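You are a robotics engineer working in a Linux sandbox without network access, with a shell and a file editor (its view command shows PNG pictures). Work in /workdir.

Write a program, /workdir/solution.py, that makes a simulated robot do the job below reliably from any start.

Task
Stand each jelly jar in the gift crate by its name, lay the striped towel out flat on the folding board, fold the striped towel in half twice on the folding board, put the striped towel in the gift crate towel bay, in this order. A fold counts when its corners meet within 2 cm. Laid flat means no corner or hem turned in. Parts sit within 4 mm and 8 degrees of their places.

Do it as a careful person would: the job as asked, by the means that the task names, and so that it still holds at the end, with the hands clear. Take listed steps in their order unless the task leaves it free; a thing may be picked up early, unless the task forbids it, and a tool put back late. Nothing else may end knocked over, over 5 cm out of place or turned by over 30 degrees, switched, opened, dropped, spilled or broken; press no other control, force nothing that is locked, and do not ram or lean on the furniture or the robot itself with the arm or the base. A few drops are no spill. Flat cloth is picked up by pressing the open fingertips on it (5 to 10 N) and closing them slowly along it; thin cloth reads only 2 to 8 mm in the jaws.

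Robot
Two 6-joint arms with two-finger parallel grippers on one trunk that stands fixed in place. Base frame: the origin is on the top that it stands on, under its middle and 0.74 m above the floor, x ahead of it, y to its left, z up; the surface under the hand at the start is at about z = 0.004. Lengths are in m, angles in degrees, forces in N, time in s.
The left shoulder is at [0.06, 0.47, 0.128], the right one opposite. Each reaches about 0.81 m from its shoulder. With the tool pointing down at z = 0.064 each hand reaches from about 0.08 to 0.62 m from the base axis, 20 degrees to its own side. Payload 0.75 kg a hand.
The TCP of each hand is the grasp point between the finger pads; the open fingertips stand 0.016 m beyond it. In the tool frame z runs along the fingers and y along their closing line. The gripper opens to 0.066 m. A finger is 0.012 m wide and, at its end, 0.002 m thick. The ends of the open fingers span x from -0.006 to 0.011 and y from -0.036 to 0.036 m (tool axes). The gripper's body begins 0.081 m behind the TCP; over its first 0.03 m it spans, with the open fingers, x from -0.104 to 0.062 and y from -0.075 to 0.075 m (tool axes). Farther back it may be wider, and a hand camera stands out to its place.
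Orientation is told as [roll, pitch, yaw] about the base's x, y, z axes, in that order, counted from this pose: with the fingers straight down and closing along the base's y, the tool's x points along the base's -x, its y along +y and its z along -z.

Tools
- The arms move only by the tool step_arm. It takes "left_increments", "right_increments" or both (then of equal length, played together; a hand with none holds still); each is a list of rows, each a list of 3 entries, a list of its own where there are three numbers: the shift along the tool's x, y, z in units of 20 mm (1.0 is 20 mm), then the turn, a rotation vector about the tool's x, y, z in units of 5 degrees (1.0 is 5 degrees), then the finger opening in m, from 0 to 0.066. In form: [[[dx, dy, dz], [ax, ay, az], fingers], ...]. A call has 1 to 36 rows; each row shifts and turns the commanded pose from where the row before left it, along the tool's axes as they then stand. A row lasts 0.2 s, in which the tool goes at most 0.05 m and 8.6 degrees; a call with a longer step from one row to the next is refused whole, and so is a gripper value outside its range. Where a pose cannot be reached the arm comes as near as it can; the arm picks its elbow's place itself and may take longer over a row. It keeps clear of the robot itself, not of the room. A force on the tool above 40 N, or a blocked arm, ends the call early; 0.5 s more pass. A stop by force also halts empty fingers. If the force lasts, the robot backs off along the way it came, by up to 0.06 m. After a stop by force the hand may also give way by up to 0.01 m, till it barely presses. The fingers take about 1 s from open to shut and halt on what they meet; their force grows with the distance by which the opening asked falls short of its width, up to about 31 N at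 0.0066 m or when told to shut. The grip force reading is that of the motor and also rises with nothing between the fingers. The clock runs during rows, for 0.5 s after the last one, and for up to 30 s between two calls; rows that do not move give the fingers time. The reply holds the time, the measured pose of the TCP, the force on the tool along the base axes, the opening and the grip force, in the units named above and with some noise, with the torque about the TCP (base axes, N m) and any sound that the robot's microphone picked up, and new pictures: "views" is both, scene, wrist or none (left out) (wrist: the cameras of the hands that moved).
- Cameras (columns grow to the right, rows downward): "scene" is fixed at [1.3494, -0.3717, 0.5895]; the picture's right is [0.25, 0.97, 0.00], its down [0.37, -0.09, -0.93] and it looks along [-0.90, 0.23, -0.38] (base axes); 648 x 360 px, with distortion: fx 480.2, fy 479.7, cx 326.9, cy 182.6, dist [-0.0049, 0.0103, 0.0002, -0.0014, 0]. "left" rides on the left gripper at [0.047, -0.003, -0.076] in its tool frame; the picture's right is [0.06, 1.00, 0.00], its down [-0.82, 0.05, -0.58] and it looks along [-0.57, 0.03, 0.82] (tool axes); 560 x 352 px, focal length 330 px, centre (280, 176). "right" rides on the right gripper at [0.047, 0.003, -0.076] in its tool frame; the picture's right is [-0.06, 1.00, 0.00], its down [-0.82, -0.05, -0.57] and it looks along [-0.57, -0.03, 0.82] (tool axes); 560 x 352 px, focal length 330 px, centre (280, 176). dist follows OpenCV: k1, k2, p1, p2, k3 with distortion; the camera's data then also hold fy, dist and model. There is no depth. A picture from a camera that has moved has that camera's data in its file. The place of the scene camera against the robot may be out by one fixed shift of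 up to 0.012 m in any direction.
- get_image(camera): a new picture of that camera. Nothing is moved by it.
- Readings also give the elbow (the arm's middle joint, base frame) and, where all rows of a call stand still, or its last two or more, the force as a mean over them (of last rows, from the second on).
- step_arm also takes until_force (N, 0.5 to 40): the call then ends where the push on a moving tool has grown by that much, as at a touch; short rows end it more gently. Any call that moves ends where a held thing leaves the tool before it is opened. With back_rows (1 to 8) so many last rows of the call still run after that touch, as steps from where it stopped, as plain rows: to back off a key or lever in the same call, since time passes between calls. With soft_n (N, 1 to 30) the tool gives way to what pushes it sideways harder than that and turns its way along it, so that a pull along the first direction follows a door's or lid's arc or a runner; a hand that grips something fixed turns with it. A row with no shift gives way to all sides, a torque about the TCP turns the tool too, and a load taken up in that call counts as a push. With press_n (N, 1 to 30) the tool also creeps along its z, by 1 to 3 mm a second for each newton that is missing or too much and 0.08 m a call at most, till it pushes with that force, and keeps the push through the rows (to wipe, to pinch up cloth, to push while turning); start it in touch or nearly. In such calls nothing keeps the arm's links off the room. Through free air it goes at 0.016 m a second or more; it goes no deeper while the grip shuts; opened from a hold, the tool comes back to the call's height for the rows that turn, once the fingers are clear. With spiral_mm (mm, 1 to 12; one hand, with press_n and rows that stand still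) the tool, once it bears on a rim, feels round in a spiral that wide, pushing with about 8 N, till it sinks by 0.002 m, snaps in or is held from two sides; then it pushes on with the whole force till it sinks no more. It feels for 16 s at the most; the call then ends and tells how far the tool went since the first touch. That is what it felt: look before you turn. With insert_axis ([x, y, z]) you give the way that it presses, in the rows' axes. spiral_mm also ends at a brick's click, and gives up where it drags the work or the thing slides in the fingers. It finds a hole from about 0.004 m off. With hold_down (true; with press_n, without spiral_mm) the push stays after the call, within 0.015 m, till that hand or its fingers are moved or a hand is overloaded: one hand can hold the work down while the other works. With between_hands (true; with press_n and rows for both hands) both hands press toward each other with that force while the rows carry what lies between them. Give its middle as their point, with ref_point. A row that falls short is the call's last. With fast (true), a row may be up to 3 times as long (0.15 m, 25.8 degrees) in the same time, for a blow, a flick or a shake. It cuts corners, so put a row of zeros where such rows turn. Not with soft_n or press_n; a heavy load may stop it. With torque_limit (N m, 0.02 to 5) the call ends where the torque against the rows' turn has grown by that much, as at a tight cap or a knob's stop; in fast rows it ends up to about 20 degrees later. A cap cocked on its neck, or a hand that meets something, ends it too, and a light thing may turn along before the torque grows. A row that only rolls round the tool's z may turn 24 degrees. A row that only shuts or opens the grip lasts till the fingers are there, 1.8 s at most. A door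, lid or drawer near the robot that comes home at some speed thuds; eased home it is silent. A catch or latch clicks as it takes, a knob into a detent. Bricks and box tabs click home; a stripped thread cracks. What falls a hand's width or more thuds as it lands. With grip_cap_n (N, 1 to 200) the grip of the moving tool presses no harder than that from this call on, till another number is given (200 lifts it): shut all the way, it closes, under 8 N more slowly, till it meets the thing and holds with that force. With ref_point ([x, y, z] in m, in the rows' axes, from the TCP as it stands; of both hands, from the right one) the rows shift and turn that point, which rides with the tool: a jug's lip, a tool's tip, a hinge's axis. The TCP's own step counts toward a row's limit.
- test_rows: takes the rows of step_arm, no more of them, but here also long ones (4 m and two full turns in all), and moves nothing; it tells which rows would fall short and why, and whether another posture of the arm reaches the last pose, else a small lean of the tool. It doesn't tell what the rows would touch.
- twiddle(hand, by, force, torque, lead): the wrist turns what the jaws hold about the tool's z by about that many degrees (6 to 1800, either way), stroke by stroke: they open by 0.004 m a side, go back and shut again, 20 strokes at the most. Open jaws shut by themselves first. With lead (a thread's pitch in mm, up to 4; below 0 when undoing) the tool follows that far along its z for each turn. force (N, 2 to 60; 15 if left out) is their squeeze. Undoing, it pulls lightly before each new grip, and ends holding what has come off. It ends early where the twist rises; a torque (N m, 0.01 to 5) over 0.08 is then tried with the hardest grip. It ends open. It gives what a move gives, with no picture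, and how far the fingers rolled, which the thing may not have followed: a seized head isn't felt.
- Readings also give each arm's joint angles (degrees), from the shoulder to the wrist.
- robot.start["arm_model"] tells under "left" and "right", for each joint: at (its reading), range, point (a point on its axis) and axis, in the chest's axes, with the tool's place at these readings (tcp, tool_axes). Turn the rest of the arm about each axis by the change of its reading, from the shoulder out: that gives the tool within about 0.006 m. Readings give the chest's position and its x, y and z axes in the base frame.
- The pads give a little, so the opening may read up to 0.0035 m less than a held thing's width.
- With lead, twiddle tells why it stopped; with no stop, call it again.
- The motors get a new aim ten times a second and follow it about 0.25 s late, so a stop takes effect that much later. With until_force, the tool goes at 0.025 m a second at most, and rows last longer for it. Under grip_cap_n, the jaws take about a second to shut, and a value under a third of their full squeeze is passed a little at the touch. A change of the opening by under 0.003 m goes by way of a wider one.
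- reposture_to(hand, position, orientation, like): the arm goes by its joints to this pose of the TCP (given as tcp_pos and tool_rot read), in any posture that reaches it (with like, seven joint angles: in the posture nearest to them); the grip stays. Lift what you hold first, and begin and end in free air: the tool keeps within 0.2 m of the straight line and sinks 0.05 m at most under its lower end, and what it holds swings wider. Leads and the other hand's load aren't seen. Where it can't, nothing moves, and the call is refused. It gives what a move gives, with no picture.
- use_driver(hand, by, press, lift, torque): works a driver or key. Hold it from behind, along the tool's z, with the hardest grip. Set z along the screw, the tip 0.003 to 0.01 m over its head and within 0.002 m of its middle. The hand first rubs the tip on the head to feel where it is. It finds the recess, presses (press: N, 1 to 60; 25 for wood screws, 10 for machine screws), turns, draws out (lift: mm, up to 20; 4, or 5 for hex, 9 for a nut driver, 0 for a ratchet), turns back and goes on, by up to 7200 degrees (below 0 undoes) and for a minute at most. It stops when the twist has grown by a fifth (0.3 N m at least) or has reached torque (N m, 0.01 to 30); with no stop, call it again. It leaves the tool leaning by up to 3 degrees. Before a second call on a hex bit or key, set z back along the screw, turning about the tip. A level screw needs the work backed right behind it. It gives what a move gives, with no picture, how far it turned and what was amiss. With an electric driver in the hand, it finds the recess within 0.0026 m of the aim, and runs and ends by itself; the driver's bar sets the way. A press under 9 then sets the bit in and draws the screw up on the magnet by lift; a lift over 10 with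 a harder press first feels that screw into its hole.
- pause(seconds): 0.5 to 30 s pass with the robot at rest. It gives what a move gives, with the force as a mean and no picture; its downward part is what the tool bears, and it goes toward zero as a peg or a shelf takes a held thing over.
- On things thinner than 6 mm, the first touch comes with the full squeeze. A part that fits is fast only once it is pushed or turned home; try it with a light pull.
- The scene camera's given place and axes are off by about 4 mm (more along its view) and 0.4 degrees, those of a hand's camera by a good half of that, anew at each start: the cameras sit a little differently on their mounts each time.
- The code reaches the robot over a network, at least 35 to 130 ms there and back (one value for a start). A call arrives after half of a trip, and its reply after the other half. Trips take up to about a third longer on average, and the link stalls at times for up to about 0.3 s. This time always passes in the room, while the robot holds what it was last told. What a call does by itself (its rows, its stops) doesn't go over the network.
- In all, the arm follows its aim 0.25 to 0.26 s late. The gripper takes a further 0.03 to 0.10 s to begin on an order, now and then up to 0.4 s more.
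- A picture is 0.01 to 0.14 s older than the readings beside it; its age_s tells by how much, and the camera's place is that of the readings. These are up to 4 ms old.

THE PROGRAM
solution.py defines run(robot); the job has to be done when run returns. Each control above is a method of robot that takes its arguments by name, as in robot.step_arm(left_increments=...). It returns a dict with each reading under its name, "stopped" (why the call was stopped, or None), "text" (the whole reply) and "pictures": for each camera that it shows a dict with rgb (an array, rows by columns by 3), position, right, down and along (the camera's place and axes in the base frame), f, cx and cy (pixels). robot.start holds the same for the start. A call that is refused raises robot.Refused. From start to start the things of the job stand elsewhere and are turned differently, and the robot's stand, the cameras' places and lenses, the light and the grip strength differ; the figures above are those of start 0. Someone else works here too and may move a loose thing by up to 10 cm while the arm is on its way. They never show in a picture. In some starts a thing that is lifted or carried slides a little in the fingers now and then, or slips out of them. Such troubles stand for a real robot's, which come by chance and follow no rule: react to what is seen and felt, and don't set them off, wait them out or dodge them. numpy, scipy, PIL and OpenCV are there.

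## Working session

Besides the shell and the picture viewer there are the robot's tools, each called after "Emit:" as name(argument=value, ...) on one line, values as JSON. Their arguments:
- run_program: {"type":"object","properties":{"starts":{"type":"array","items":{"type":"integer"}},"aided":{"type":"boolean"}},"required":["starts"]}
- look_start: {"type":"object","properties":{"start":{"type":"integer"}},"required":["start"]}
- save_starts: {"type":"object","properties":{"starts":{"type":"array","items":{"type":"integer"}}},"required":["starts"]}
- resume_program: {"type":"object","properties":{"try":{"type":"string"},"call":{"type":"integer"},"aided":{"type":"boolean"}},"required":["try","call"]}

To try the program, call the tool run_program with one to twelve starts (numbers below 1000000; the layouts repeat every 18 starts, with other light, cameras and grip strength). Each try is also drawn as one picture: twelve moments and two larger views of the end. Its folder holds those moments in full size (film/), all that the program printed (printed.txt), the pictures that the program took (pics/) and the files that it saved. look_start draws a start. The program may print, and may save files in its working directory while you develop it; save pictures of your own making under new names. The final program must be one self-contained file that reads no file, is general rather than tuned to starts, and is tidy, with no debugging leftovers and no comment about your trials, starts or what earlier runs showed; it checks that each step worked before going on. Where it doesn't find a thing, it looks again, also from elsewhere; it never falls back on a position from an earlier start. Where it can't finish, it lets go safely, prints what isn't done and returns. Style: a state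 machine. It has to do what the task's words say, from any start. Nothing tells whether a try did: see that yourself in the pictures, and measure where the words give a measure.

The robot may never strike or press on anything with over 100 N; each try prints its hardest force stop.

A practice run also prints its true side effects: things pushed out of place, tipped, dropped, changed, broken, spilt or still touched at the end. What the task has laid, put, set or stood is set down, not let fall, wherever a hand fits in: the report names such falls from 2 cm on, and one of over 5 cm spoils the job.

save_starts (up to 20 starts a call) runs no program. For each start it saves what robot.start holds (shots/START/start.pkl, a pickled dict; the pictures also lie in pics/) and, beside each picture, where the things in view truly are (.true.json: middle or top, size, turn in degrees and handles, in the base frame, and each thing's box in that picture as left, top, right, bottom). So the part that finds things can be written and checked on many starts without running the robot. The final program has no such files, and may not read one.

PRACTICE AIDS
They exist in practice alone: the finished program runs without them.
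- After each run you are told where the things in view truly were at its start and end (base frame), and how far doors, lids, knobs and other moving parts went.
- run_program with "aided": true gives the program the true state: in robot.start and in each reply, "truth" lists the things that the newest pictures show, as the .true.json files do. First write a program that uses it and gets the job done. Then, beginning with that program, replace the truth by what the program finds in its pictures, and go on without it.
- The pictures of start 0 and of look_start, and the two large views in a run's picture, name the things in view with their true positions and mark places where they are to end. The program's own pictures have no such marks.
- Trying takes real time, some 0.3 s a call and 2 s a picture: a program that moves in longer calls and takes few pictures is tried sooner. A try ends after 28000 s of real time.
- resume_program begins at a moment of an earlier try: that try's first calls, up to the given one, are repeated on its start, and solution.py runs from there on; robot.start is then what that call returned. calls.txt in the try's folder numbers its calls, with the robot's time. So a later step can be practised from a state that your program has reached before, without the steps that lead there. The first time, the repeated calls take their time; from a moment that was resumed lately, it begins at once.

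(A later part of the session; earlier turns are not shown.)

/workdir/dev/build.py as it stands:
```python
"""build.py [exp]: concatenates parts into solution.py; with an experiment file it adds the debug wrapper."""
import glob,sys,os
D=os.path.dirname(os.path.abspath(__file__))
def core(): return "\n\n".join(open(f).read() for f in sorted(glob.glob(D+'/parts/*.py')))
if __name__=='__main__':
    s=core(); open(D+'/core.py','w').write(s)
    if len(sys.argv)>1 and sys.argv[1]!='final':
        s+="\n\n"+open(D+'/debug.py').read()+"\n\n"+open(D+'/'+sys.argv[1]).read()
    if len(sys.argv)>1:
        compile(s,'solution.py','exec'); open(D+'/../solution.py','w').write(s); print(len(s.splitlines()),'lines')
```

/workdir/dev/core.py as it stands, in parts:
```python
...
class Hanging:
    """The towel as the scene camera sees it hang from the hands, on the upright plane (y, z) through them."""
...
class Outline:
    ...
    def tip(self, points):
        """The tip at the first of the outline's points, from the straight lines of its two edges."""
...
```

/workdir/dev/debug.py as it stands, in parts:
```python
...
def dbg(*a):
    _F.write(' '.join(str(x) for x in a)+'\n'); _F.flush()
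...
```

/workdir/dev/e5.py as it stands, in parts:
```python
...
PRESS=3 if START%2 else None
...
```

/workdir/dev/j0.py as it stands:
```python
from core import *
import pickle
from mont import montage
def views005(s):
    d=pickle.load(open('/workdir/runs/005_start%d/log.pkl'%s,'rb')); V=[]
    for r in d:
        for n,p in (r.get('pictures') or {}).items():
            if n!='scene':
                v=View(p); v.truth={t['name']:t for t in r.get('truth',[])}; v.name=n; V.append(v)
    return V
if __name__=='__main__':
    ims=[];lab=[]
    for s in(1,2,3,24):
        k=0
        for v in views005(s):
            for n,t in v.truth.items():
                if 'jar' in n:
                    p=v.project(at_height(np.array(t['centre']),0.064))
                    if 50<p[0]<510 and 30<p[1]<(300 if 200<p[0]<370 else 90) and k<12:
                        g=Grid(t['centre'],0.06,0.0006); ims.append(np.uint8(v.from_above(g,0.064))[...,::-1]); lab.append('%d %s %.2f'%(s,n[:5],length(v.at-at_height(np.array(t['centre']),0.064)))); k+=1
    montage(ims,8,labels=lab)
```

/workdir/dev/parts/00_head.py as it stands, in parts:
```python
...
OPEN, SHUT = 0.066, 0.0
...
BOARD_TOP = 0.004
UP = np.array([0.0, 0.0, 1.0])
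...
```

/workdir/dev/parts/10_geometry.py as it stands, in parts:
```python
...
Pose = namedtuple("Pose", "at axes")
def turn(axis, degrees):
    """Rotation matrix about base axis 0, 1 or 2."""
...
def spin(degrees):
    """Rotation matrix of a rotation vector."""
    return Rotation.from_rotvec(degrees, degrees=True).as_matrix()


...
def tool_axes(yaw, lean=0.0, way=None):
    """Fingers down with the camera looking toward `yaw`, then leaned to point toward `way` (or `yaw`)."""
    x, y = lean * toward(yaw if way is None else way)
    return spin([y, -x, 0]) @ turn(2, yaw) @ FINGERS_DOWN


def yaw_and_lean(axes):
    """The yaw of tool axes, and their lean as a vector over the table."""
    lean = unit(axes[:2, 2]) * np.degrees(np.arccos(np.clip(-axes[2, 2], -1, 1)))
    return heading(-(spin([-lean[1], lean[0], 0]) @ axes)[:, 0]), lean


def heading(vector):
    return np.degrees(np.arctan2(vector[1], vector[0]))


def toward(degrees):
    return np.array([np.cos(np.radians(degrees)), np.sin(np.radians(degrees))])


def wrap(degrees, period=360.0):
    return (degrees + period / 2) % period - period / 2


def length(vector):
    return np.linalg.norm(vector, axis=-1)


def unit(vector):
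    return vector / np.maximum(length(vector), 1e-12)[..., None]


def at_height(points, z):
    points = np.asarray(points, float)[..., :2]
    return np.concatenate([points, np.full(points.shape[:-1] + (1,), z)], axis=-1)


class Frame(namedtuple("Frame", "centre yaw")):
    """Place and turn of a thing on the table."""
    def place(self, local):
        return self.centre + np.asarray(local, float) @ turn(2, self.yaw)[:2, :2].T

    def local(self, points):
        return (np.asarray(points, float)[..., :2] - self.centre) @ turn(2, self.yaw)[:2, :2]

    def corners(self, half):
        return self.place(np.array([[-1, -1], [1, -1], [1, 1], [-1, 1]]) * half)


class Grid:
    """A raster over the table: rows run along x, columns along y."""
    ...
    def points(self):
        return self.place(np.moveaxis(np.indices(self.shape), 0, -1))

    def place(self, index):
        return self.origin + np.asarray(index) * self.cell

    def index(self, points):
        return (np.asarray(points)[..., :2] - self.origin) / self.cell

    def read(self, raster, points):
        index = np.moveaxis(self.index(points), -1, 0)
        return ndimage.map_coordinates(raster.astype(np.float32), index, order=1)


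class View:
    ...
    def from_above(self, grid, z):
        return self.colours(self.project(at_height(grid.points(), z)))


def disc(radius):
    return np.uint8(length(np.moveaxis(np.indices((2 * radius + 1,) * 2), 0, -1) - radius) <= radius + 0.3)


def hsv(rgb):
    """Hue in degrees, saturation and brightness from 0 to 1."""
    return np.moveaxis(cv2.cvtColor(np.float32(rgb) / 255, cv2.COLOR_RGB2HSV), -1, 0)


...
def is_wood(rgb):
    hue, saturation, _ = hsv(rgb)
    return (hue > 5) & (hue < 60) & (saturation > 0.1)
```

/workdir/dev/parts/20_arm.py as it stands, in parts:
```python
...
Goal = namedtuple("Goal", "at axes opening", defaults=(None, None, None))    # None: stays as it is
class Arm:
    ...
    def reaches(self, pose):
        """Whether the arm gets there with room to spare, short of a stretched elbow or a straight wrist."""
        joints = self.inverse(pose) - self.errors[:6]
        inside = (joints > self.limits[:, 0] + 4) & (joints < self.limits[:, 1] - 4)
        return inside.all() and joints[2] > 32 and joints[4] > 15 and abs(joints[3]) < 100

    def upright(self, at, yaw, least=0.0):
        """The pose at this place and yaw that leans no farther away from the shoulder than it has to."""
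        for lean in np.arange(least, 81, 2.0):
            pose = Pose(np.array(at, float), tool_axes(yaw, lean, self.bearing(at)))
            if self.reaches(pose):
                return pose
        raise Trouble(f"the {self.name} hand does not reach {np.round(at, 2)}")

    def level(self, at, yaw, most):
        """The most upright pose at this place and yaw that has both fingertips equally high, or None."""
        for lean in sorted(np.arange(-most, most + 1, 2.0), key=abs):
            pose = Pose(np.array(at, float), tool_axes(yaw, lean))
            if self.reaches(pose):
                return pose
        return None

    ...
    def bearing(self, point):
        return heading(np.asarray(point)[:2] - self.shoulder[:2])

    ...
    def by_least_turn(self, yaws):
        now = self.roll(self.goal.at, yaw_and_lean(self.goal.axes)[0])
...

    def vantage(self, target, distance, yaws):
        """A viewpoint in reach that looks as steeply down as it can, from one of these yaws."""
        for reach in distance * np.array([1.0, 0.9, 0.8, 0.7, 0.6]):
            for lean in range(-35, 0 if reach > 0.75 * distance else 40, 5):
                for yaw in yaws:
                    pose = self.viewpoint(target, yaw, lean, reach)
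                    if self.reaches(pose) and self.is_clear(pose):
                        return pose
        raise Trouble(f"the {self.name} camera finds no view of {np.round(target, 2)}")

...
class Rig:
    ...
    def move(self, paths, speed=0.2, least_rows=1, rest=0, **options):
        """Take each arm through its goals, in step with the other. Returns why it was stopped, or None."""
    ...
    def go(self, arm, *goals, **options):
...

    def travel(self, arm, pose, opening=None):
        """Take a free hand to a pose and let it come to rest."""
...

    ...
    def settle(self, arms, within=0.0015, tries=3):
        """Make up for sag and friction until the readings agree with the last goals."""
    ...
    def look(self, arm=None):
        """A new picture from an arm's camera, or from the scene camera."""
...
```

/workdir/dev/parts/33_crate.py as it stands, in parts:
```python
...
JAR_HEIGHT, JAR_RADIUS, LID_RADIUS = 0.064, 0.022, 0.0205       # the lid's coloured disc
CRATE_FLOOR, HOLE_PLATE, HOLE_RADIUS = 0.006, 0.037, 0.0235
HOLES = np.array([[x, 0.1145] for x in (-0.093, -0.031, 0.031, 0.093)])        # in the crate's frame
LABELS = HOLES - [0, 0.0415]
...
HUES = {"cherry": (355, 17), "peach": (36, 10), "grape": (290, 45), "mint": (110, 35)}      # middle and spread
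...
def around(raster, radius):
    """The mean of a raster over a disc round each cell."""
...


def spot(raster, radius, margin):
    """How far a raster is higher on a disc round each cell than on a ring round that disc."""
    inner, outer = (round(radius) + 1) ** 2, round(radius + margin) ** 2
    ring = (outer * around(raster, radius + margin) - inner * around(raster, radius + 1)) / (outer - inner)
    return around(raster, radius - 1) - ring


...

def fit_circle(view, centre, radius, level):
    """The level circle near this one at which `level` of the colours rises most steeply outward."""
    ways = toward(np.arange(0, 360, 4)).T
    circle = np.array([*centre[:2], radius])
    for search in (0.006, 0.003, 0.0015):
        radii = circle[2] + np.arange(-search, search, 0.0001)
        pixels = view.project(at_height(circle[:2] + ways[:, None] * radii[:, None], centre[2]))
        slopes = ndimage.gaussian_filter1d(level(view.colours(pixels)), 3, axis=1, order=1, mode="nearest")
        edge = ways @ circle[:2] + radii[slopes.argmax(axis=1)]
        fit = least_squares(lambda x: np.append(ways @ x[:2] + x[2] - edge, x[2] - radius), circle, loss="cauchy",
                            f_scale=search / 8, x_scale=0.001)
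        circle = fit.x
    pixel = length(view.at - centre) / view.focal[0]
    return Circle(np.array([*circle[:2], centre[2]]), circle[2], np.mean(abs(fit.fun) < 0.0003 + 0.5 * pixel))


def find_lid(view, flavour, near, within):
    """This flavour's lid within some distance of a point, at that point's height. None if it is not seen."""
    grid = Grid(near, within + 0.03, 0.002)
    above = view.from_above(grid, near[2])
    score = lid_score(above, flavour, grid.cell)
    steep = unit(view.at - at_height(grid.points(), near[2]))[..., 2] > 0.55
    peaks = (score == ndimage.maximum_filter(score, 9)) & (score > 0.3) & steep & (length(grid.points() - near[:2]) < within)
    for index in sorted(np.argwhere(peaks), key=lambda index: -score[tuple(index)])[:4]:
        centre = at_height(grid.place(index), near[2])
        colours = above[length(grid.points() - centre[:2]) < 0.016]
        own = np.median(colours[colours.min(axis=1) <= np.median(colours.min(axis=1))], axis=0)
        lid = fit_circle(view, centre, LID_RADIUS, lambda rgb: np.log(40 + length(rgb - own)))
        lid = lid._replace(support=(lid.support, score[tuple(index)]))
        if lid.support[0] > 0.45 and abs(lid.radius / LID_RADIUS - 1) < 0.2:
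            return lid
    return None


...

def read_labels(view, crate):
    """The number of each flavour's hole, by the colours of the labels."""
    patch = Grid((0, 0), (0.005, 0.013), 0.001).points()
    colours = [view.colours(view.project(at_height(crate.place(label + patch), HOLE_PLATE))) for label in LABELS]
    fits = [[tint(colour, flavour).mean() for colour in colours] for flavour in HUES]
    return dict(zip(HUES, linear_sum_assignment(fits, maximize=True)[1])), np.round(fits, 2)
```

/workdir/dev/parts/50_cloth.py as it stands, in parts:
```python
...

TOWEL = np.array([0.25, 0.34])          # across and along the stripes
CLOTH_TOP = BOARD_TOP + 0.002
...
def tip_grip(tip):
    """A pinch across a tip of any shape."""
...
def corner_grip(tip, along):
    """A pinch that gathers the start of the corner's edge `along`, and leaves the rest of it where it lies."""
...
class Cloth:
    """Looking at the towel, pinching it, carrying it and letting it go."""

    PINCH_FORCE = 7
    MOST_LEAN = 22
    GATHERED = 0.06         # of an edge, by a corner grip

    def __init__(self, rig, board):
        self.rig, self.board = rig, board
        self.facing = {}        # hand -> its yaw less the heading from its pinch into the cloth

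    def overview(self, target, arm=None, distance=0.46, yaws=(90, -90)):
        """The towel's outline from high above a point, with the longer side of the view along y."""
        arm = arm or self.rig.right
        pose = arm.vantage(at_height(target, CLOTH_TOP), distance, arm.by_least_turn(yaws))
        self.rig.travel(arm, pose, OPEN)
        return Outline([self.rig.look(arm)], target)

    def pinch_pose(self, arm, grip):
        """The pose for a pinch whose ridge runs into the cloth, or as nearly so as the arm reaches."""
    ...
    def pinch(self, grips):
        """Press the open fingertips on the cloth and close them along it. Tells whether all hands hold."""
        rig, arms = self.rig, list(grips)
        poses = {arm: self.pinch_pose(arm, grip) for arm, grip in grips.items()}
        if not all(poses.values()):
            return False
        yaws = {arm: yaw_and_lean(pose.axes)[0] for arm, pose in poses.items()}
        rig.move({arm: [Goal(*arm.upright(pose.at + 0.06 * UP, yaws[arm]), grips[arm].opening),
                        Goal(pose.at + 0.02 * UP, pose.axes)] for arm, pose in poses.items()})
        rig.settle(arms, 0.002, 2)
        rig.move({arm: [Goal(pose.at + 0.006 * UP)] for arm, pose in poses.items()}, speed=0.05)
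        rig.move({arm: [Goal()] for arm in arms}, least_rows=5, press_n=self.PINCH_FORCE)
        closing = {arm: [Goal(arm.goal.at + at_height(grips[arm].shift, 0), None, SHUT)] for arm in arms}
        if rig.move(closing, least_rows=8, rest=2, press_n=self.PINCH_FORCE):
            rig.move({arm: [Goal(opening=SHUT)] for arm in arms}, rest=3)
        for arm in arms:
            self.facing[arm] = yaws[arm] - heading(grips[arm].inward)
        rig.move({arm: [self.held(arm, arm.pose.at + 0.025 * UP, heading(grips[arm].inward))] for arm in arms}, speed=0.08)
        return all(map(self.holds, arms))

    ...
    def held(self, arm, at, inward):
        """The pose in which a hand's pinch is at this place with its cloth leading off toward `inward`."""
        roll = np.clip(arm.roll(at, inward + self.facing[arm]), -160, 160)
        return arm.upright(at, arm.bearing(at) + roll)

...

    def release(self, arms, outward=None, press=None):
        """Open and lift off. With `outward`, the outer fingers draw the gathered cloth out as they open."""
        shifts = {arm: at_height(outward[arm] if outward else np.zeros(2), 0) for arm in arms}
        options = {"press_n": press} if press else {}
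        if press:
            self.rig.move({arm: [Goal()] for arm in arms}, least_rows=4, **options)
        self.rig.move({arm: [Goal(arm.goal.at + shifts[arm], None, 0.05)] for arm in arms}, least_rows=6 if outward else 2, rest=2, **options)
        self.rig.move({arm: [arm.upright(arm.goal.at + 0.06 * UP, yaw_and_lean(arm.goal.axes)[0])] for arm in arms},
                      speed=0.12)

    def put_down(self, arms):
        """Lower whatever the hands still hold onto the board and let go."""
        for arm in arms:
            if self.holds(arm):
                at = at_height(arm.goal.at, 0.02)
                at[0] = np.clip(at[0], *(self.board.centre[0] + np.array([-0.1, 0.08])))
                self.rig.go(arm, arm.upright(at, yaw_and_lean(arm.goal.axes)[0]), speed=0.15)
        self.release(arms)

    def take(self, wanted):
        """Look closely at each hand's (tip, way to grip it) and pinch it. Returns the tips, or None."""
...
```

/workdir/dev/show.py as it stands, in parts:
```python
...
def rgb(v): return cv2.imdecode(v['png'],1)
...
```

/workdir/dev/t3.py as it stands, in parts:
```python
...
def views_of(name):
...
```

```bash
cd /workdir/dev; python - <<'E'
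p='parts/33_crate.py'; s=open(p).read()
a=s.index('def spot('); b=s.index('def fit_circle(')
s=s[:a]+'''def shifted(raster, cells):
    """The raster as read so many (rows, columns) farther on."""
    return cv2.warpAffine(np.float32(raster), np.array([[1, 0, -cells[1]], [0, 1, -cells[0]]], float), raster.shape[1::-1])


def on_ring(raster, radius):
    """Twelve readings of a raster on a ring round each cell."""
    return np.array([shifted(raster, radius * toward(angle)) for angle in range(0, 360, 30)])


def tint(rgb, flavour):
    """How strongly each cell has this flavour's colour, from 0 to 1."""
    hue, saturation, brightness = hsv(rgb)
    middle, spread = HUES[flavour]
    return saturation * (abs(wrap(hue - middle)) < spread) * (brightness > 0.15)


def lid_score(above, flavour, cell):
    """Near 1 at the middle of a disc that is evenly of this flavour's colour and has white lettering on it."""
    plain = cv2.morphologyEx(above, cv2.MORPH_OPEN, disc(round(0.004 / cell)))
    inside, outside = on_ring(plain, 0.015 / cell), on_ring(plain, 0.026 / cell)
    own = np.median(inside, axis=0)
    uneven = np.sort(length(inside - own), axis=0)[-2]
    contrast = np.sort(length(outside - own), axis=0)[3]
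    lettering = around((above - plain)[..., 2], 0.012 / cell) / np.maximum(255 - own[..., 2], 1)
    return (np.clip(tint(own, flavour) / 0.15 - 2.6, 0, 1) * np.minimum(lettering / 0.07, 1)
            * contrast / (contrast + 2 * uneven + 5))


def hole_score(above, cell):
    """Near 1 at the middle of a dark disc that has light wood all round it."""
    brightness = around(above.mean(axis=-1), 0.002 / cell) + 1
    wood = np.sort(on_ring(brightness * is_wood(above), 0.028 / cell), axis=0)[3]
    inside = np.sort(on_ring(brightness, 0.018 / cell), axis=0)[-4:].mean(axis=0)
    return np.clip(1 - inside / (wood + 1), 0, 1) * (wood > 70)


'''+s[b:]
a=s.index('    peaks = (score'); b=s.index('def read_labels(')
s=s[:a]+'''    score *= steep & (length(grid.points() - near[:2]) < within)
    if score.max() < 0.4:
        return None
    centre = at_height(grid.place(np.unravel_index(score.argmax(), score.shape)), near[2])
    colours = above[length(grid.points() - centre[:2]) < 0.016]
    own = np.median(colours[colours[:, 2] <= np.median(colours[:, 2])], axis=0)
    lid = fit_circle(view, centre, LID_RADIUS, lambda rgb: np.log(40 + length(rgb - own)))
    lid = lid._replace(support=(lid.support, score.max()))
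    return lid if lid.support[0] > 0.45 and abs(lid.radius / LID_RADIUS - 1) < 0.2 else None


def find_hole(view, near):
    """The crate's hole within a centimetre or two of this place. None if it is not seen."""
    grid = Grid(near, 0.05, 0.001)
    score = hole_score(view.from_above(grid, HOLE_PLATE), grid.cell) * (length(grid.points() - near[:2]) < 0.02)
    centre = at_height(grid.place(np.unravel_index(score.argmax(), score.shape)), HOLE_PLATE)
    hole = fit_circle(view, centre, HOLE_RADIUS, lambda rgb: np.log(20 + rgb.mean(axis=-1)))
    return hole if hole.support > 0.45 and abs(hole.radius / HOLE_RADIUS - 1) < 0.15 and score.max() > 0.1 else None


def find_crate(view, near, within):
    """The crate by its row of holes, empty or not, and their labels. Gives how well they fit, and its frame."""
    grid = Grid(near, within + 0.13, 0.0025)
    plate, lids = view.from_above(grid, HOLE_PLATE), view.from_above(grid, CRATE_FLOOR + JAR_HEIGHT)
    slots = np.max([hole_score(plate, grid.cell)] + [lid_score(lids, flavour, grid.cell) for flavour in HUES], axis=0)
    labels = around(np.any([tint(plate, flavour) > 0.35 for flavour in HUES if flavour != "peach"], axis=0), 3)
    best = (0.0, None)
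    for yaw in range(0, 360, 2):
        offsets = Frame(np.zeros(2), yaw).place(np.array([HOLES, LABELS]) - HOLES.mean(axis=0)) / grid.cell
        holes = np.mean([np.sqrt(shifted(slots, offset)) for offset in offsets[0]], axis=0)
        total = holes * (1 + sum(shifted(labels, offset) for offset in offsets[1])) / 3
        if total.max() > best[0]:
            middle = grid.place(np.unravel_index(total.argmax(), total.shape))
            best = (total.max(), Frame(Frame(middle, yaw).place(-HOLES.mean(axis=0)), wrap(yaw)))
    return best


'''+s[b:]
open(p,'w').write(s)
E
python build.py
cat > j2.py <<'E'
from t3 import *
from j0 import views005
import time,collections
V=[(str(s),v,v.truth) for s in(1,2,3,24) for v in views005(s) if v.name=='left']
for s in (0,3,5,6,7,9,12): V+=[('9_%d'%s,w,w.rec['truth']) for w in views_of('9_%d'%s)[:7] if w.arm]
R=collections.defaultdict(list)
for name,v,T in V:
    for f in HUES:
        t0=time.time(); l=find_lid(v,f,np.array([0.15,0.2,0.064]),0.35); t=T.get(f+' jelly jar'); d1=time.time()-t0
        if l: R[f,bool(t and length(l.at[:2]-t['centre'][:2])<0.035)].append('%.2f/%.2f'%l.support)
    t0=time.time(); sc,c=find_crate(v,np.array([0.33,0.3]),0.15); t=T.get('gift crate'); dt=time.time()-t0
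    if sc>0.2: R['crate',bool(t and length(c.centre-t['centre'][:2])<0.03 and abs(c.yaw)<12)].append('%.2f'%sc)
for k in sorted(R): print(k,' '.join(sorted(R[k])[::-1][:14]))
print(d1,dt)
E
python j2.py
```

```text
('cherry', False) 0.84/0.73 0.78/0.69
('cherry', True) 1.00/0.85 1.00/0.82 1.00/0.80 0.99/0.86 0.99/0.79 0.95/0.79 0.92/0.79 0.91/0.67 0.86/0.87 0.82/0.65 0.76/0.71 0.71/0.72 0.65/0.89 0.65/0.64
('crate', False) 0.40 0.38 0.33 0.33 0.31 0.30 0.29 0.29 0.29 0.29 0.28 0.28 0.27 0.26
('crate', True) 0.63 0.52 0.36 0.36 0.31 0.29 0.22
('grape', True) 1.00/0.88 1.00/0.86
('mint', False) 0.84/0.75 0.68/0.48 0.64/0.44 0.63/0.52 0.53/0.70
('mint', True) 0.99/0.80 0.98/0.81 0.91/0.79 0.91/0.59 0.86/0.80 0.75/0.42 0.69/0.83 0.62/0.68
('peach', False) 0.74/0.88 0.69/0.45 0.64/0.43 0.63/0.56 0.63/0.45 0.62/0.45 0.60/0.43 0.58/0.45 0.57/0.48 0.57/0.44 0.55/0.43 0.54/0.43 0.53/0.42 0.52/0.43
('peach', True) 1.00/0.51 0.96/0.75 0.95/0.78 0.90/0.74 0.86/0.58 0.73/0.78 0.69/0.75 0.64/0.65 0.64/0.43 0.63/0.52 0.60/0.75
0.13019847869873047 0.4756734371185303
```

```bash
cd /workdir/dev; python - <<'E'
p='parts/33_crate.py'; s=open(p).read()
s=s.replace('''    lid = lid._replace(support=(lid.support, score.max()))
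    return lid if lid.support[0] > 0.45''','''    return lid if lid.support > 0.45''')
s=s.replace("[1])), np.round(fits, 2)","[1]))")
s=s.replace('CRATE_FLOOR, HOLE_PLATE','CRATE_HALF = np.array([0.13, 0.148])\nCRATE_FLOOR, HOLE_PLATE',1)
open(p,'w').write(s)
p='parts/20_arm.py'; s=open(p).read()
s=s.replace('''    def vantage(self, target, distance, yaws):''','''    def vantage(self, target, distance, yaws, least_lean=-35):''').replace("range(-35, 0 if reach > 0.75 * distance else 40, 5)","range(least_lean, least_lean + 35 if reach > 0.75 * distance else 40, 5)")
open(p,'w').write(s)
E
cat > parts/36_jars.py <<'E'
# ---------------------------------------------------------------- standing the jars in the crate

class Jars:
    """Takes each jar by its lid and stands it in the hole with its name."""

    GRIP_DEPTH = 0.020          # of the fingertips under the top of the lid
    CARRY_HEIGHT = 0.082        # of a jar's foot, clear of the other jars
    OPENING = 0.062
    # Outlines of the open fingers and of the gripper's body, from the fingertips in tool axes.
    FINGERS = np.array([[x, y, -0.01] for x in (-0.008, 0.012) for y in (-0.04, -0.03, 0.03, 0.04)])
    BODY = np.array([[x, y, z] for x in np.linspace(-0.104, 0.062, 9) for y in np.linspace(-0.075, 0.075, 7)
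                     for z in (-0.097, -0.127)])

    def __init__(self, rig, board):
        self.rig, self.board = rig, board
        self.crate, self.holes = None, {}       # the crate's frame; flavour -> number of its hole
        self.places = {}                        # flavour -> top of the lid, as last seen
        self.foot = None                        # of the held jar, from the fingertips in tool axes

    def clearance(self, arm, pose, flavour):
        """How much room the open hand has in this pose, at its tightest."""
        fingers, body = ((pose.at + points @ pose.axes.T)[:, :2] for points in (self.FINGERS, self.BODY))
        gaps = [length(fingers - at[:2]).min() - JAR_RADIUS for other, at in self.places.items() if other != flavour]
        gaps += [(abs(self.crate.local(fingers)) - CRATE_HALF).max(axis=1).min()]
        return min(*gaps, length(body).min() - 0.022, length(body - arm.shoulder[:2]).min() - 0.06)

    def grasps(self, flavour):
        """The (arm, pose) pairs that can take a jar, best first: upright, with the left hand, with room to spare."""
        at = self.places[flavour] - self.GRIP_DEPTH * UP
        choices = []
        for arm in self.rig.arms:
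            for roll in range(-160, 161, 10):
                for lean in (0, 15, -15, 30, -30, 45):
                    pose = Pose(at, tool_axes(arm.bearing(at) + roll, lean))
                    room = self.clearance(arm, pose, flavour)
                    if room > 0 and arm.reaches(pose) and arm.reaches(Pose(at + 0.085 * UP, pose.axes)):
                        direct = arm is self.rig.left and lean == 0
                        cost = abs(arm.roll(at, yaw_and_lean(pose.axes)[0]) - 45 * arm.side) / 400 + abs(lean) / 60
                        choices.append((cost - 100 * min(room, 0.012) - direct, arm, pose))
        return [choice[1:] for choice in sorted(choices, key=lambda choice: choice[0])]

    def see_lid(self, view, flavour, near, within):
        """The top of a lid, as far from the camera as its size tells. None if it is not seen."""
        lid = find_lid(view, flavour, near, within)
        return lid and view.at + (lid.at - view.at) * LID_RADIUS / lid.radius

    def pick(self, flavour, arm, pose):
        """Close in on the jar under the camera's eye, grip it and lift it. Tells whether it is in the hand."""
        rig, top = self.rig, self.places[flavour]
        for back in (0.075, 0.032):
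            goal = Goal(top - self.GRIP_DEPTH * UP - back * pose.axes[:, 2], pose.axes, self.OPENING)
            rig.travel(arm, goal[:2], self.OPENING) if back > 0.05 else rig.go(arm, goal, speed=0.1)
            rig.settle([arm], 0.002, 1 if back > 0.05 else 2)
            seen = self.see_lid(rig.look(arm), flavour, top, 0.04)
            dbg('LID', flavour, seen, TRUE(rig, flavour))
            if seen is None or length(seen - top) > (0.02 if back > 0.05 else 0.008):
                self.places.pop(flavour)
                return False
            top = self.places[flavour] = seen
        if length((arm.pose.at + back * pose.axes[:, 2] - top)[:2]) > 0.0025:
            rig.go(arm, Goal(top - self.GRIP_DEPTH * UP - back * pose.axes[:, 2]))
            rig.settle([arm], 0.002, 1)
        if not rig.go(arm, Goal(top - self.GRIP_DEPTH * UP), speed=0.04, until_force=14):
            rig.settle([arm], 0.002, 1)
            rig.go(arm, Goal(opening=SHUT), rest=2)
        self.foot = (top - JAR_HEIGHT * UP - arm.pose.at) @ arm.pose.axes
        self.stem = UP @ arm.pose.axes
        if self.holds(arm):
            self.carry(arm, at_height(top, self.CARRY_HEIGHT), speed=0.1)
        if not self.holds(arm):
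            self.let_go(arm)
        self.places.pop(flavour)
        return self.holds(arm)

    @staticmethod
    def holds(arm):
        return arm.opening == SHUT and abs(arm.width - 2 * JAR_RADIUS) < 0.006

    def holding(self, arm, foot, yaw=None):
        """The pose in which the held jar stands upright with its foot at this place."""
        axes = arm.goal.axes if yaw is None else turn(2, yaw - yaw_and_lean(arm.goal.axes)[0]) @ arm.goal.axes
        axes = spin(np.degrees(np.cross(axes @ self.stem, UP))) @ axes
        return Pose(foot - axes @ self.foot, axes)

    def carry(self, arm, foot, yaw=None, **options):
        return self.rig.go(arm, self.holding(arm, foot, yaw), **options)

    def foot_at(self, arm):
        return arm.pose.at + arm.pose.axes @ self.foot

    def look_at_held(self, arm, flavour):
        """Correct the held jar's place in the hand from a new picture. Returns the picture, or None without a jar."""
        view = self.rig.look(arm)
        stem = JAR_HEIGHT * arm.pose.axes @ self.stem
        top = self.see_lid(view, flavour, self.foot_at(arm) + stem, 0.02)
        dbg('HELD', flavour, top is not None and top - stem, self.foot_at(arm), TRUE(self.rig, flavour))
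        if top is not None:
            self.foot = (top - stem - arm.pose.at) @ arm.pose.axes
        return view if self.holds(arm) else None

    def let_go(self, arm):
        self.rig.go(arm, Goal(opening=self.OPENING - 0.004), rest=1)
        self.rig.go(arm, Goal(arm.goal.at - 0.035 * arm.goal.axes[:, 2]),
                    Goal(at_height(arm.goal.at - 0.035 * arm.goal.axes[:, 2], 0.125)), speed=0.12)

    def way_round(self, arm, end):
        """Places for the jar's foot on the way to `end`, in an arc that keeps away from the shoulder."""
        start, middle = self.foot_at(arm)[:2] - arm.shoulder[:2], arm.shoulder[:2]
        angle, reach = wrap(heading(end[:2] - middle) - heading(start)), length(end[:2] - middle)
        return [at_height(middle + (length(start) + share * (reach - length(start))) * toward(heading(start) + share * angle),
                          self.CARRY_HEIGHT) for share in (0.33, 0.67, 1.0)]

    def bring(self, arm, end, yaw):
        """Carry the held jar round to above a place, turning the hand to this yaw on the way."""
        first = arm.roll(arm.goal.at, yaw_and_lean(arm.goal.axes)[0])
        rolls = np.linspace(first, arm.roll(end, yaw), 4)[1:]
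        self.rig.go(arm, *(self.holding(arm, foot, arm.bearing(foot) + roll)
                           for foot, roll in zip(self.way_round(arm, end), rolls)), speed=0.2)
        return self.holds(arm)

    def set_aside(self, flavour, arm):
        """Stand the held jar on the board, where the left hand can take it upright."""
        at = at_height(self.board.place([-0.07, 0.16]), BOARD_TOP)
        if self.bring(arm, at, arm.bearing(at)):
            self.look_at_held(arm, flavour)
            self.carry(arm, at + 0.012 * UP, speed=0.1)
            self.rig.settle([arm], 0.002, 1)
            self.carry(arm, at - 0.003 * UP, speed=0.025, until_force=8)
            self.places[flavour] = at + JAR_HEIGHT * UP
        self.let_go(arm)

    def insert(self, flavour):
        """Stand the jar that the left hand holds in its hole. Tells whether it went down to the floor."""
        rig, arm = self.rig, self.rig.left
        place = HOLES[self.holes[flavour]]
        if not self.bring(arm, self.crate.place(place + [-0.004, -0.068]), self.crate.yaw):
            return False
        rig.settle([arm], 0.003, 1)
        view = self.look_at_held(arm, flavour)
        hole = view and find_hole(view, self.crate.place(place))
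        dbg('HOLE', hole, self.crate.place(place))
        if not hole:
            return False
        self.carry(arm, at_height(hole.at, self.CARRY_HEIGHT), speed=0.15)
        self.carry(arm, hole.at + 0.009 * UP, speed=0.1)
        rig.settle([arm], 0.0007, 3)
        self.look_at_held(arm, flavour)
        self.carry(arm, at_height(hole.at, CRATE_FLOOR - 0.002), speed=0.025, until_force=10)
        dbg('DOWN', self.foot_at(arm))
        if self.foot_at(arm)[2] > CRATE_FLOOR + 0.006:
            rig.go(arm, Goal(), least_rows=4, press_n=10, spiral_mm=5, insert_axis=(-UP @ arm.aim.axes).tolist())
        self.look_at_held(arm, flavour)
        return self.foot_at(arm)[2] < CRATE_FLOOR + 0.006
E
python - <<'E'
p='parts/50_cloth.py'; s=open(p).read()
s=s.replace('np.array([0.25, 0.34])  ','np.array([0.254, 0.354])')
s=s.replace('''    GATHERED = 0.06         # of an edge, by a corner grip
''','''    GATHERED = 0.06         # of an edge, by a corner grip
''')
s=s.replace('''heading from its pinch into the cloth
''','''heading from its pinch into the cloth
        self.shifts = {}        # hand -> its shift while it closed, in tool axes
''')
s=s.replace("def overview(self, target, arm=None, distance=0.46, yaws=(90, -90)):","def overview(self, target, arm=None, distance=0.46, yaws=(90, -90), least_lean=-35):").replace("arm.by_least_turn(yaws))","arm.by_least_turn(yaws), least_lean)")
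s=s.replace('''heading(grips[arm].inward)
        rig.move''','''heading(grips[arm].inward)
            self.shifts[arm] = at_height(grips[arm].shift, 0) @ poses[arm].axes
        rig.move''')
s=s.replace('''        return arm.upright(at, arm.bearing(at) + roll)''','''        return (at[2] < 0.03 and arm.level(at, arm.bearing(at) + roll, 35)) or arm.upright(at, arm.bearing(at) + roll)''')
a=s.index('    def release('); b=s.index('    def put_down(')
s=s[:a]+'''    def release(self, arms, press=None):
        """Open and lift off, undoing the pinches so that the outer fingers draw the gathered cloth out."""
        shifts = {arm: at_height(arm.goal.axes @ self.shifts.pop(arm, np.zeros(3)), 0) for arm in arms}
        options = {"press_n": press} if press else {}
        if press:
            self.rig.move({arm: [Goal()] for arm in arms}, least_rows=4, **options)
        self.rig.move({arm: [Goal(arm.goal.at - shifts[arm], None, 0.05)] for arm in arms}, least_rows=5, rest=2, **options)
        self.rig.move({arm: [arm.upright(arm.goal.at + 0.06 * UP, yaw_and_lean(arm.goal.axes)[0])] for arm in arms},
                      speed=0.12)

'''+s[b:]
open(p,'w').write(s)
E
cat > parts/60_spread.py <<'E'
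# ---------------------------------------------------------------- spreading the towel

def edge_grip(way):
    """How to grip a corner so as to gather the start of its edge that leads about this way."""
    def grip(tip):
        edges = [toward(heading(tip.long_edge) + angle) for angle in (0, 90, 180, 270)]
        along = max(edges, key=lambda edge: edge @ way)
        return corner_grip(tip, along if tip.flaw < 35 and along @ way > 0.85 else way)
    return grip


class Rectangle:
    """The rectangle, square to the stripes, round a towel that lies open or folded."""

    def __init__(self, outline):
        yaw = wrap(outline.stripes(outline.points.mean(axis=0), 0.3)[0] - 90, 180)
        low, high = np.percentile(Frame(np.zeros(2), yaw).local(outline.points), [0.2, 99.8], axis=0)
        self.frame, self.size = Frame(Frame(np.zeros(2), yaw).place((low + high) / 2), yaw), high - low
        self.corners = self.frame.corners(self.size / 2)        # from near right round to near left
        tips = outline.tips()
        self.tips = [min(tips, key=lambda tip: length(tip.at - corner)) for corner in self.corners]
        self.gaps = np.array([length(tip.at - corner) for tip, corner in zip(self.tips, self.corners)])
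        self.across, self.along = toward(yaw), toward(yaw + 90)


class Spreader:
    """Gets the towel from a heap to flat, one handling at a time.

    However the towel hangs, its lowest point is a corner, and hung from that one it is the opposite corner.
    Held by those two and laid down it makes a triangle, which shows a third one. Held by a long edge it
    hangs, and lies, flat.
    """

    DIAGONAL = length(TOWEL)
    TIP_GRIP = 0.045        # of each edge, gathered by a pinch across a corner

    def __init__(self, cloth):
        self.cloth, self.rig, self.board = cloth, cloth.rig, cloth.board
        self.tried = []         # places of the tips that gave no hold
        self.trailed = None     # where the last drag is likely to have left a corner

    def hang(self, tip):
        """Lift the towel by this tip with the right hand. Returns how far it hangs down, or None."""
        cloth, right = self.cloth, self.rig.right
        if not cloth.take({right: (tip, tip_grip)}):
            self.tried.append(tip.at)
            return None
        self.tried, inward = [], heading(tip.inward)
        easy = min((90, -90), key=lambda way: abs(wrap(way - inward)))
        if not cloth.carry({right: [(*right.goal.at[:2], 0.12, inward), (0.3, -0.4, 0.33, inward), (0.29, -0.42, 0.455, easy)]}):
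            cloth.put_down([right])
            return None
        self.rig.go(right, Goal(), rest=3)
        return Hanging(self.rig.look(), [right.pose.at]).length

    def trail(self, x, y, sense, hang, low):
        """Brush the hanging tip over the table toward +y (1) or -y (-1), so that it comes to lie out behind."""
        path = [(0.0, hang + 0.02), (0.12, hang - 0.035), (0.25, max(hang - 0.15, 0.05))]
        path.append((0.25 + 0.65 * (path[-1][1] - low), low))
        self.trailed = np.array([x, y + sense * 0.07])
        way = [(x, y + sense * run, z, -90 * sense) for run, z in path]
        return self.cloth.carry({self.rig.right: [(x, y, max(hang + 0.03, 0.4), -90 * sense)] + way})

    def hand_over(self, hang):
        """With the right hand on one corner, take the opposite one with the left. Tells whether both hold."""
        cloth, (left, right) = self.cloth, self.rig.arms
        if self.trail(0.23, min(self.board.centre[1] + 0.19, 0.03), -1, hang, 0.13):
            for _ in range(2):
                tips = cloth.overview(self.trailed, left, 0.28, (-90,), -10).tips()
                tips = [tip for tip in tips if length(tip.at - self.trailed) < 0.12 and tip.inward[1] < -0.3]
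                if tips and cloth.take({left: (max(tips, key=lambda tip: tip.at[1]), tip_grip)}):
                    return cloth.holds(right)
        return False

    def lay(self, holds, sense, depth, end):
        """Lay what hangs `depth` below both hands toward +x (1) or -x (-1), till the hands are at x = `end`.

        `holds` gives each hand's y and the heading of its ridge.
        """
        start = 0.145 if sense > 0 else min(end + depth + 0.08, 0.48)
        here = np.mean([arm.goal.at[0] for arm in holds])
        rise = [(here, max(0.12, self.rig.left.goal.at[2])), ((here + start) / 2, depth + 0.05), (start, depth + 0.04)]
        descent = [(start + 0.04 * (end - start), depth + 0.02), (start + 0.3 * (end - start), depth - 0.025),
                   (end - sense * 0.025, 0.035), (end, 0.013)]
        for path in (rise, descent):
            held = self.cloth.carry({arm: [(x, y, z, ridge) for x, z in path] for arm, (y, ridge) in holds.items()})
            if not held:
                return False
            self.rig.settle(list(holds), 0.003, 1)
            self.rig.look()
        return True

    def open_diagonal(self):
        """Lay the towel as a triangle, trade the right corner for the long edge's other end, and lay it flat."""
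        cloth, (left, right) = self.cloth, self.rig.arms
        end = self.board.centre[1] + 0.165
        holds = {left: (end, -90), right: (end - self.DIAGONAL + 0.08, 90)}
        if not cloth.carry({arm: [(0.28, y, z, ridge) for z in (0.14, 0.28)] for arm, (y, ridge) in holds.items()}):
            return False
        # The flap whose long edge leads from the left hand has to come to lie on top.
        stripes = Hanging(self.rig.look(), [left.pose.at, right.pose.at]).stripes
        sense = -1 if stripes > 0 else 1
        x = 0.19 if sense < 0 else 0.41
        if not self.lay(holds, sense, 0.21, x):
            return False
        cloth.release([right])
        expected = np.array([x - sense * 0.19, end - 0.25])
        for _ in range(2):
            tips = cloth.overview(np.array([0.3, end - 0.24]), distance=0.4).tips()
            tips = [tip for tip in tips if length(tip.at - expected) < 0.1]
            apex = min(tips, key=lambda tip: tip.flaw + 500 * length(tip.at - expected), default=None)
            dbg('APEX', stripes, expected, apex)
            if apex:
                long_edge = heading(left.goal.at[:2] - apex.at)
                way = toward(long_edge - 90 * sense) if ACROSS else toward(long_edge)
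                if cloth.take({right: (apex, edge_grip(way))}):
                    return self.lay_flat(-sense, self.TIP_GRIP, -90 + 35 * sense)
        return False

    def lay_flat(self, sense, left_gathered=None, left_ridge=None):
        """Lay the towel by the long edge that the hands hold."""
        cloth, (left, right) = self.cloth, self.rig.arms
        along, across = (0.016, cloth.GATHERED) if ACROSS else (cloth.GATHERED, 0.013)
        middle = np.maximum(self.board.centre + [0.005, 0.008], [0.275, -1])
        holds = {arm: (middle[1] + arm.side * (TOWEL[1] / 2 - along - 0.002), -90 * arm.side if ACROSS else 90 + 90 * sense)
                 for arm in (left, right)}
        if left_gathered:
            holds[left] = (middle[1] + TOWEL[1] / 2 - left_gathered, left_ridge)
            across = min(across, 0.045)
        if not self.lay(holds, sense, TOWEL[0] - across, middle[0] + sense * (TOWEL[0] / 2 - across)):
            return False
        cloth.release([left, right], PRESS)
        return True

    def doubt(self, tip):
        return tip.flaw + 60 * sum(length(tip.at - at) < 0.03 for at in self.tried)

    def open_edge(self, tips):
        """The best pair of corners that show a whole long edge across the board, with the sense to lay it in."""
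        left, right = self.rig.arms
        choices = []
        for a in tips:
            for b in tips:
                along = unit(a.at - b.at)
                across = toward(heading(along) - 90) * np.sign(a.inward @ toward(heading(along) - 90))
                fits = (0.28 < length(a.at - b.at) < 0.38 and along[1] > 0.6 and b.inward @ across > 0.2
                        and a.long_edge @ along < -0.8 and b.long_edge @ along > 0.8)
                wanted = {left: (a, edge_grip(across if ACROSS else -along)), right: (b, edge_grip(across if ACROSS else along))}
                if fits and all(self.cloth.pinch_pose(arm, grip(tip)) for arm, (tip, grip) in wanted.items()):
                    choices.append((self.doubt(a) + self.doubt(b), wanted, -int(np.sign(across[0]))))
        return min((choice for choice in choices if choice[0] < 110), key=lambda choice: choice[0], default=[None] * 3)[1:]

    def handle(self, outline):
        """Do the most useful thing to the towel as it lies. Tells whether it was flat already."""
        cloth, (left, right) = self.cloth, self.rig.arms
        tips = outline.tips()
        dbg('HANDLE', round(outline.area / TOWEL.prod(), 2), [(t.at, round(t.flaw)) for t in tips])
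        if outline.area > 0.85 * TOWEL.prod():
            box = Rectangle(outline)
            dbg('OPEN', box.frame, box.size, np.round(box.gaps, 3), [round(t.flaw) for t in box.tips])
            if box.gaps.max() < 0.016 and (abs(box.size - TOWEL) < 0.025).all():
                return True
        trailed, self.trailed = self.trailed, None
        wanted, sense = self.open_edge(tips if outline.area > 0.58 * TOWEL.prod() else [])
        if wanted:
            if not cloth.take(wanted):
                self.tried += [tip.at for tip, _ in wanted.values()]
            elif not self.lay_flat(sense):
                cloth.put_down([left, right])
            return False
        tips = [tip for tip in tips if cloth.pinch_pose(right, tip_grip(tip))]
        middle = outline.points.mean(axis=0)
        hang = self.hang(min(tips, key=lambda tip: self.doubt(tip) + (
            -500 * length(tip.at - middle) if trailed is None else 1000 * length(tip.at - trailed))))
        dbg('HANG', hang)
        if hang and hang > self.DIAGONAL - 0.07:
            if not (self.hand_over(hang) and self.open_diagonal()):
                cloth.put_down([left, right])
            self.trailed = None
        elif hang:
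            self.trail(0.3, min(self.board.centre[1] - 0.24, -0.38), 1, hang, 0.015)
            cloth.release([right])
        return False
E
python build.py
```

```text
(no output)
```

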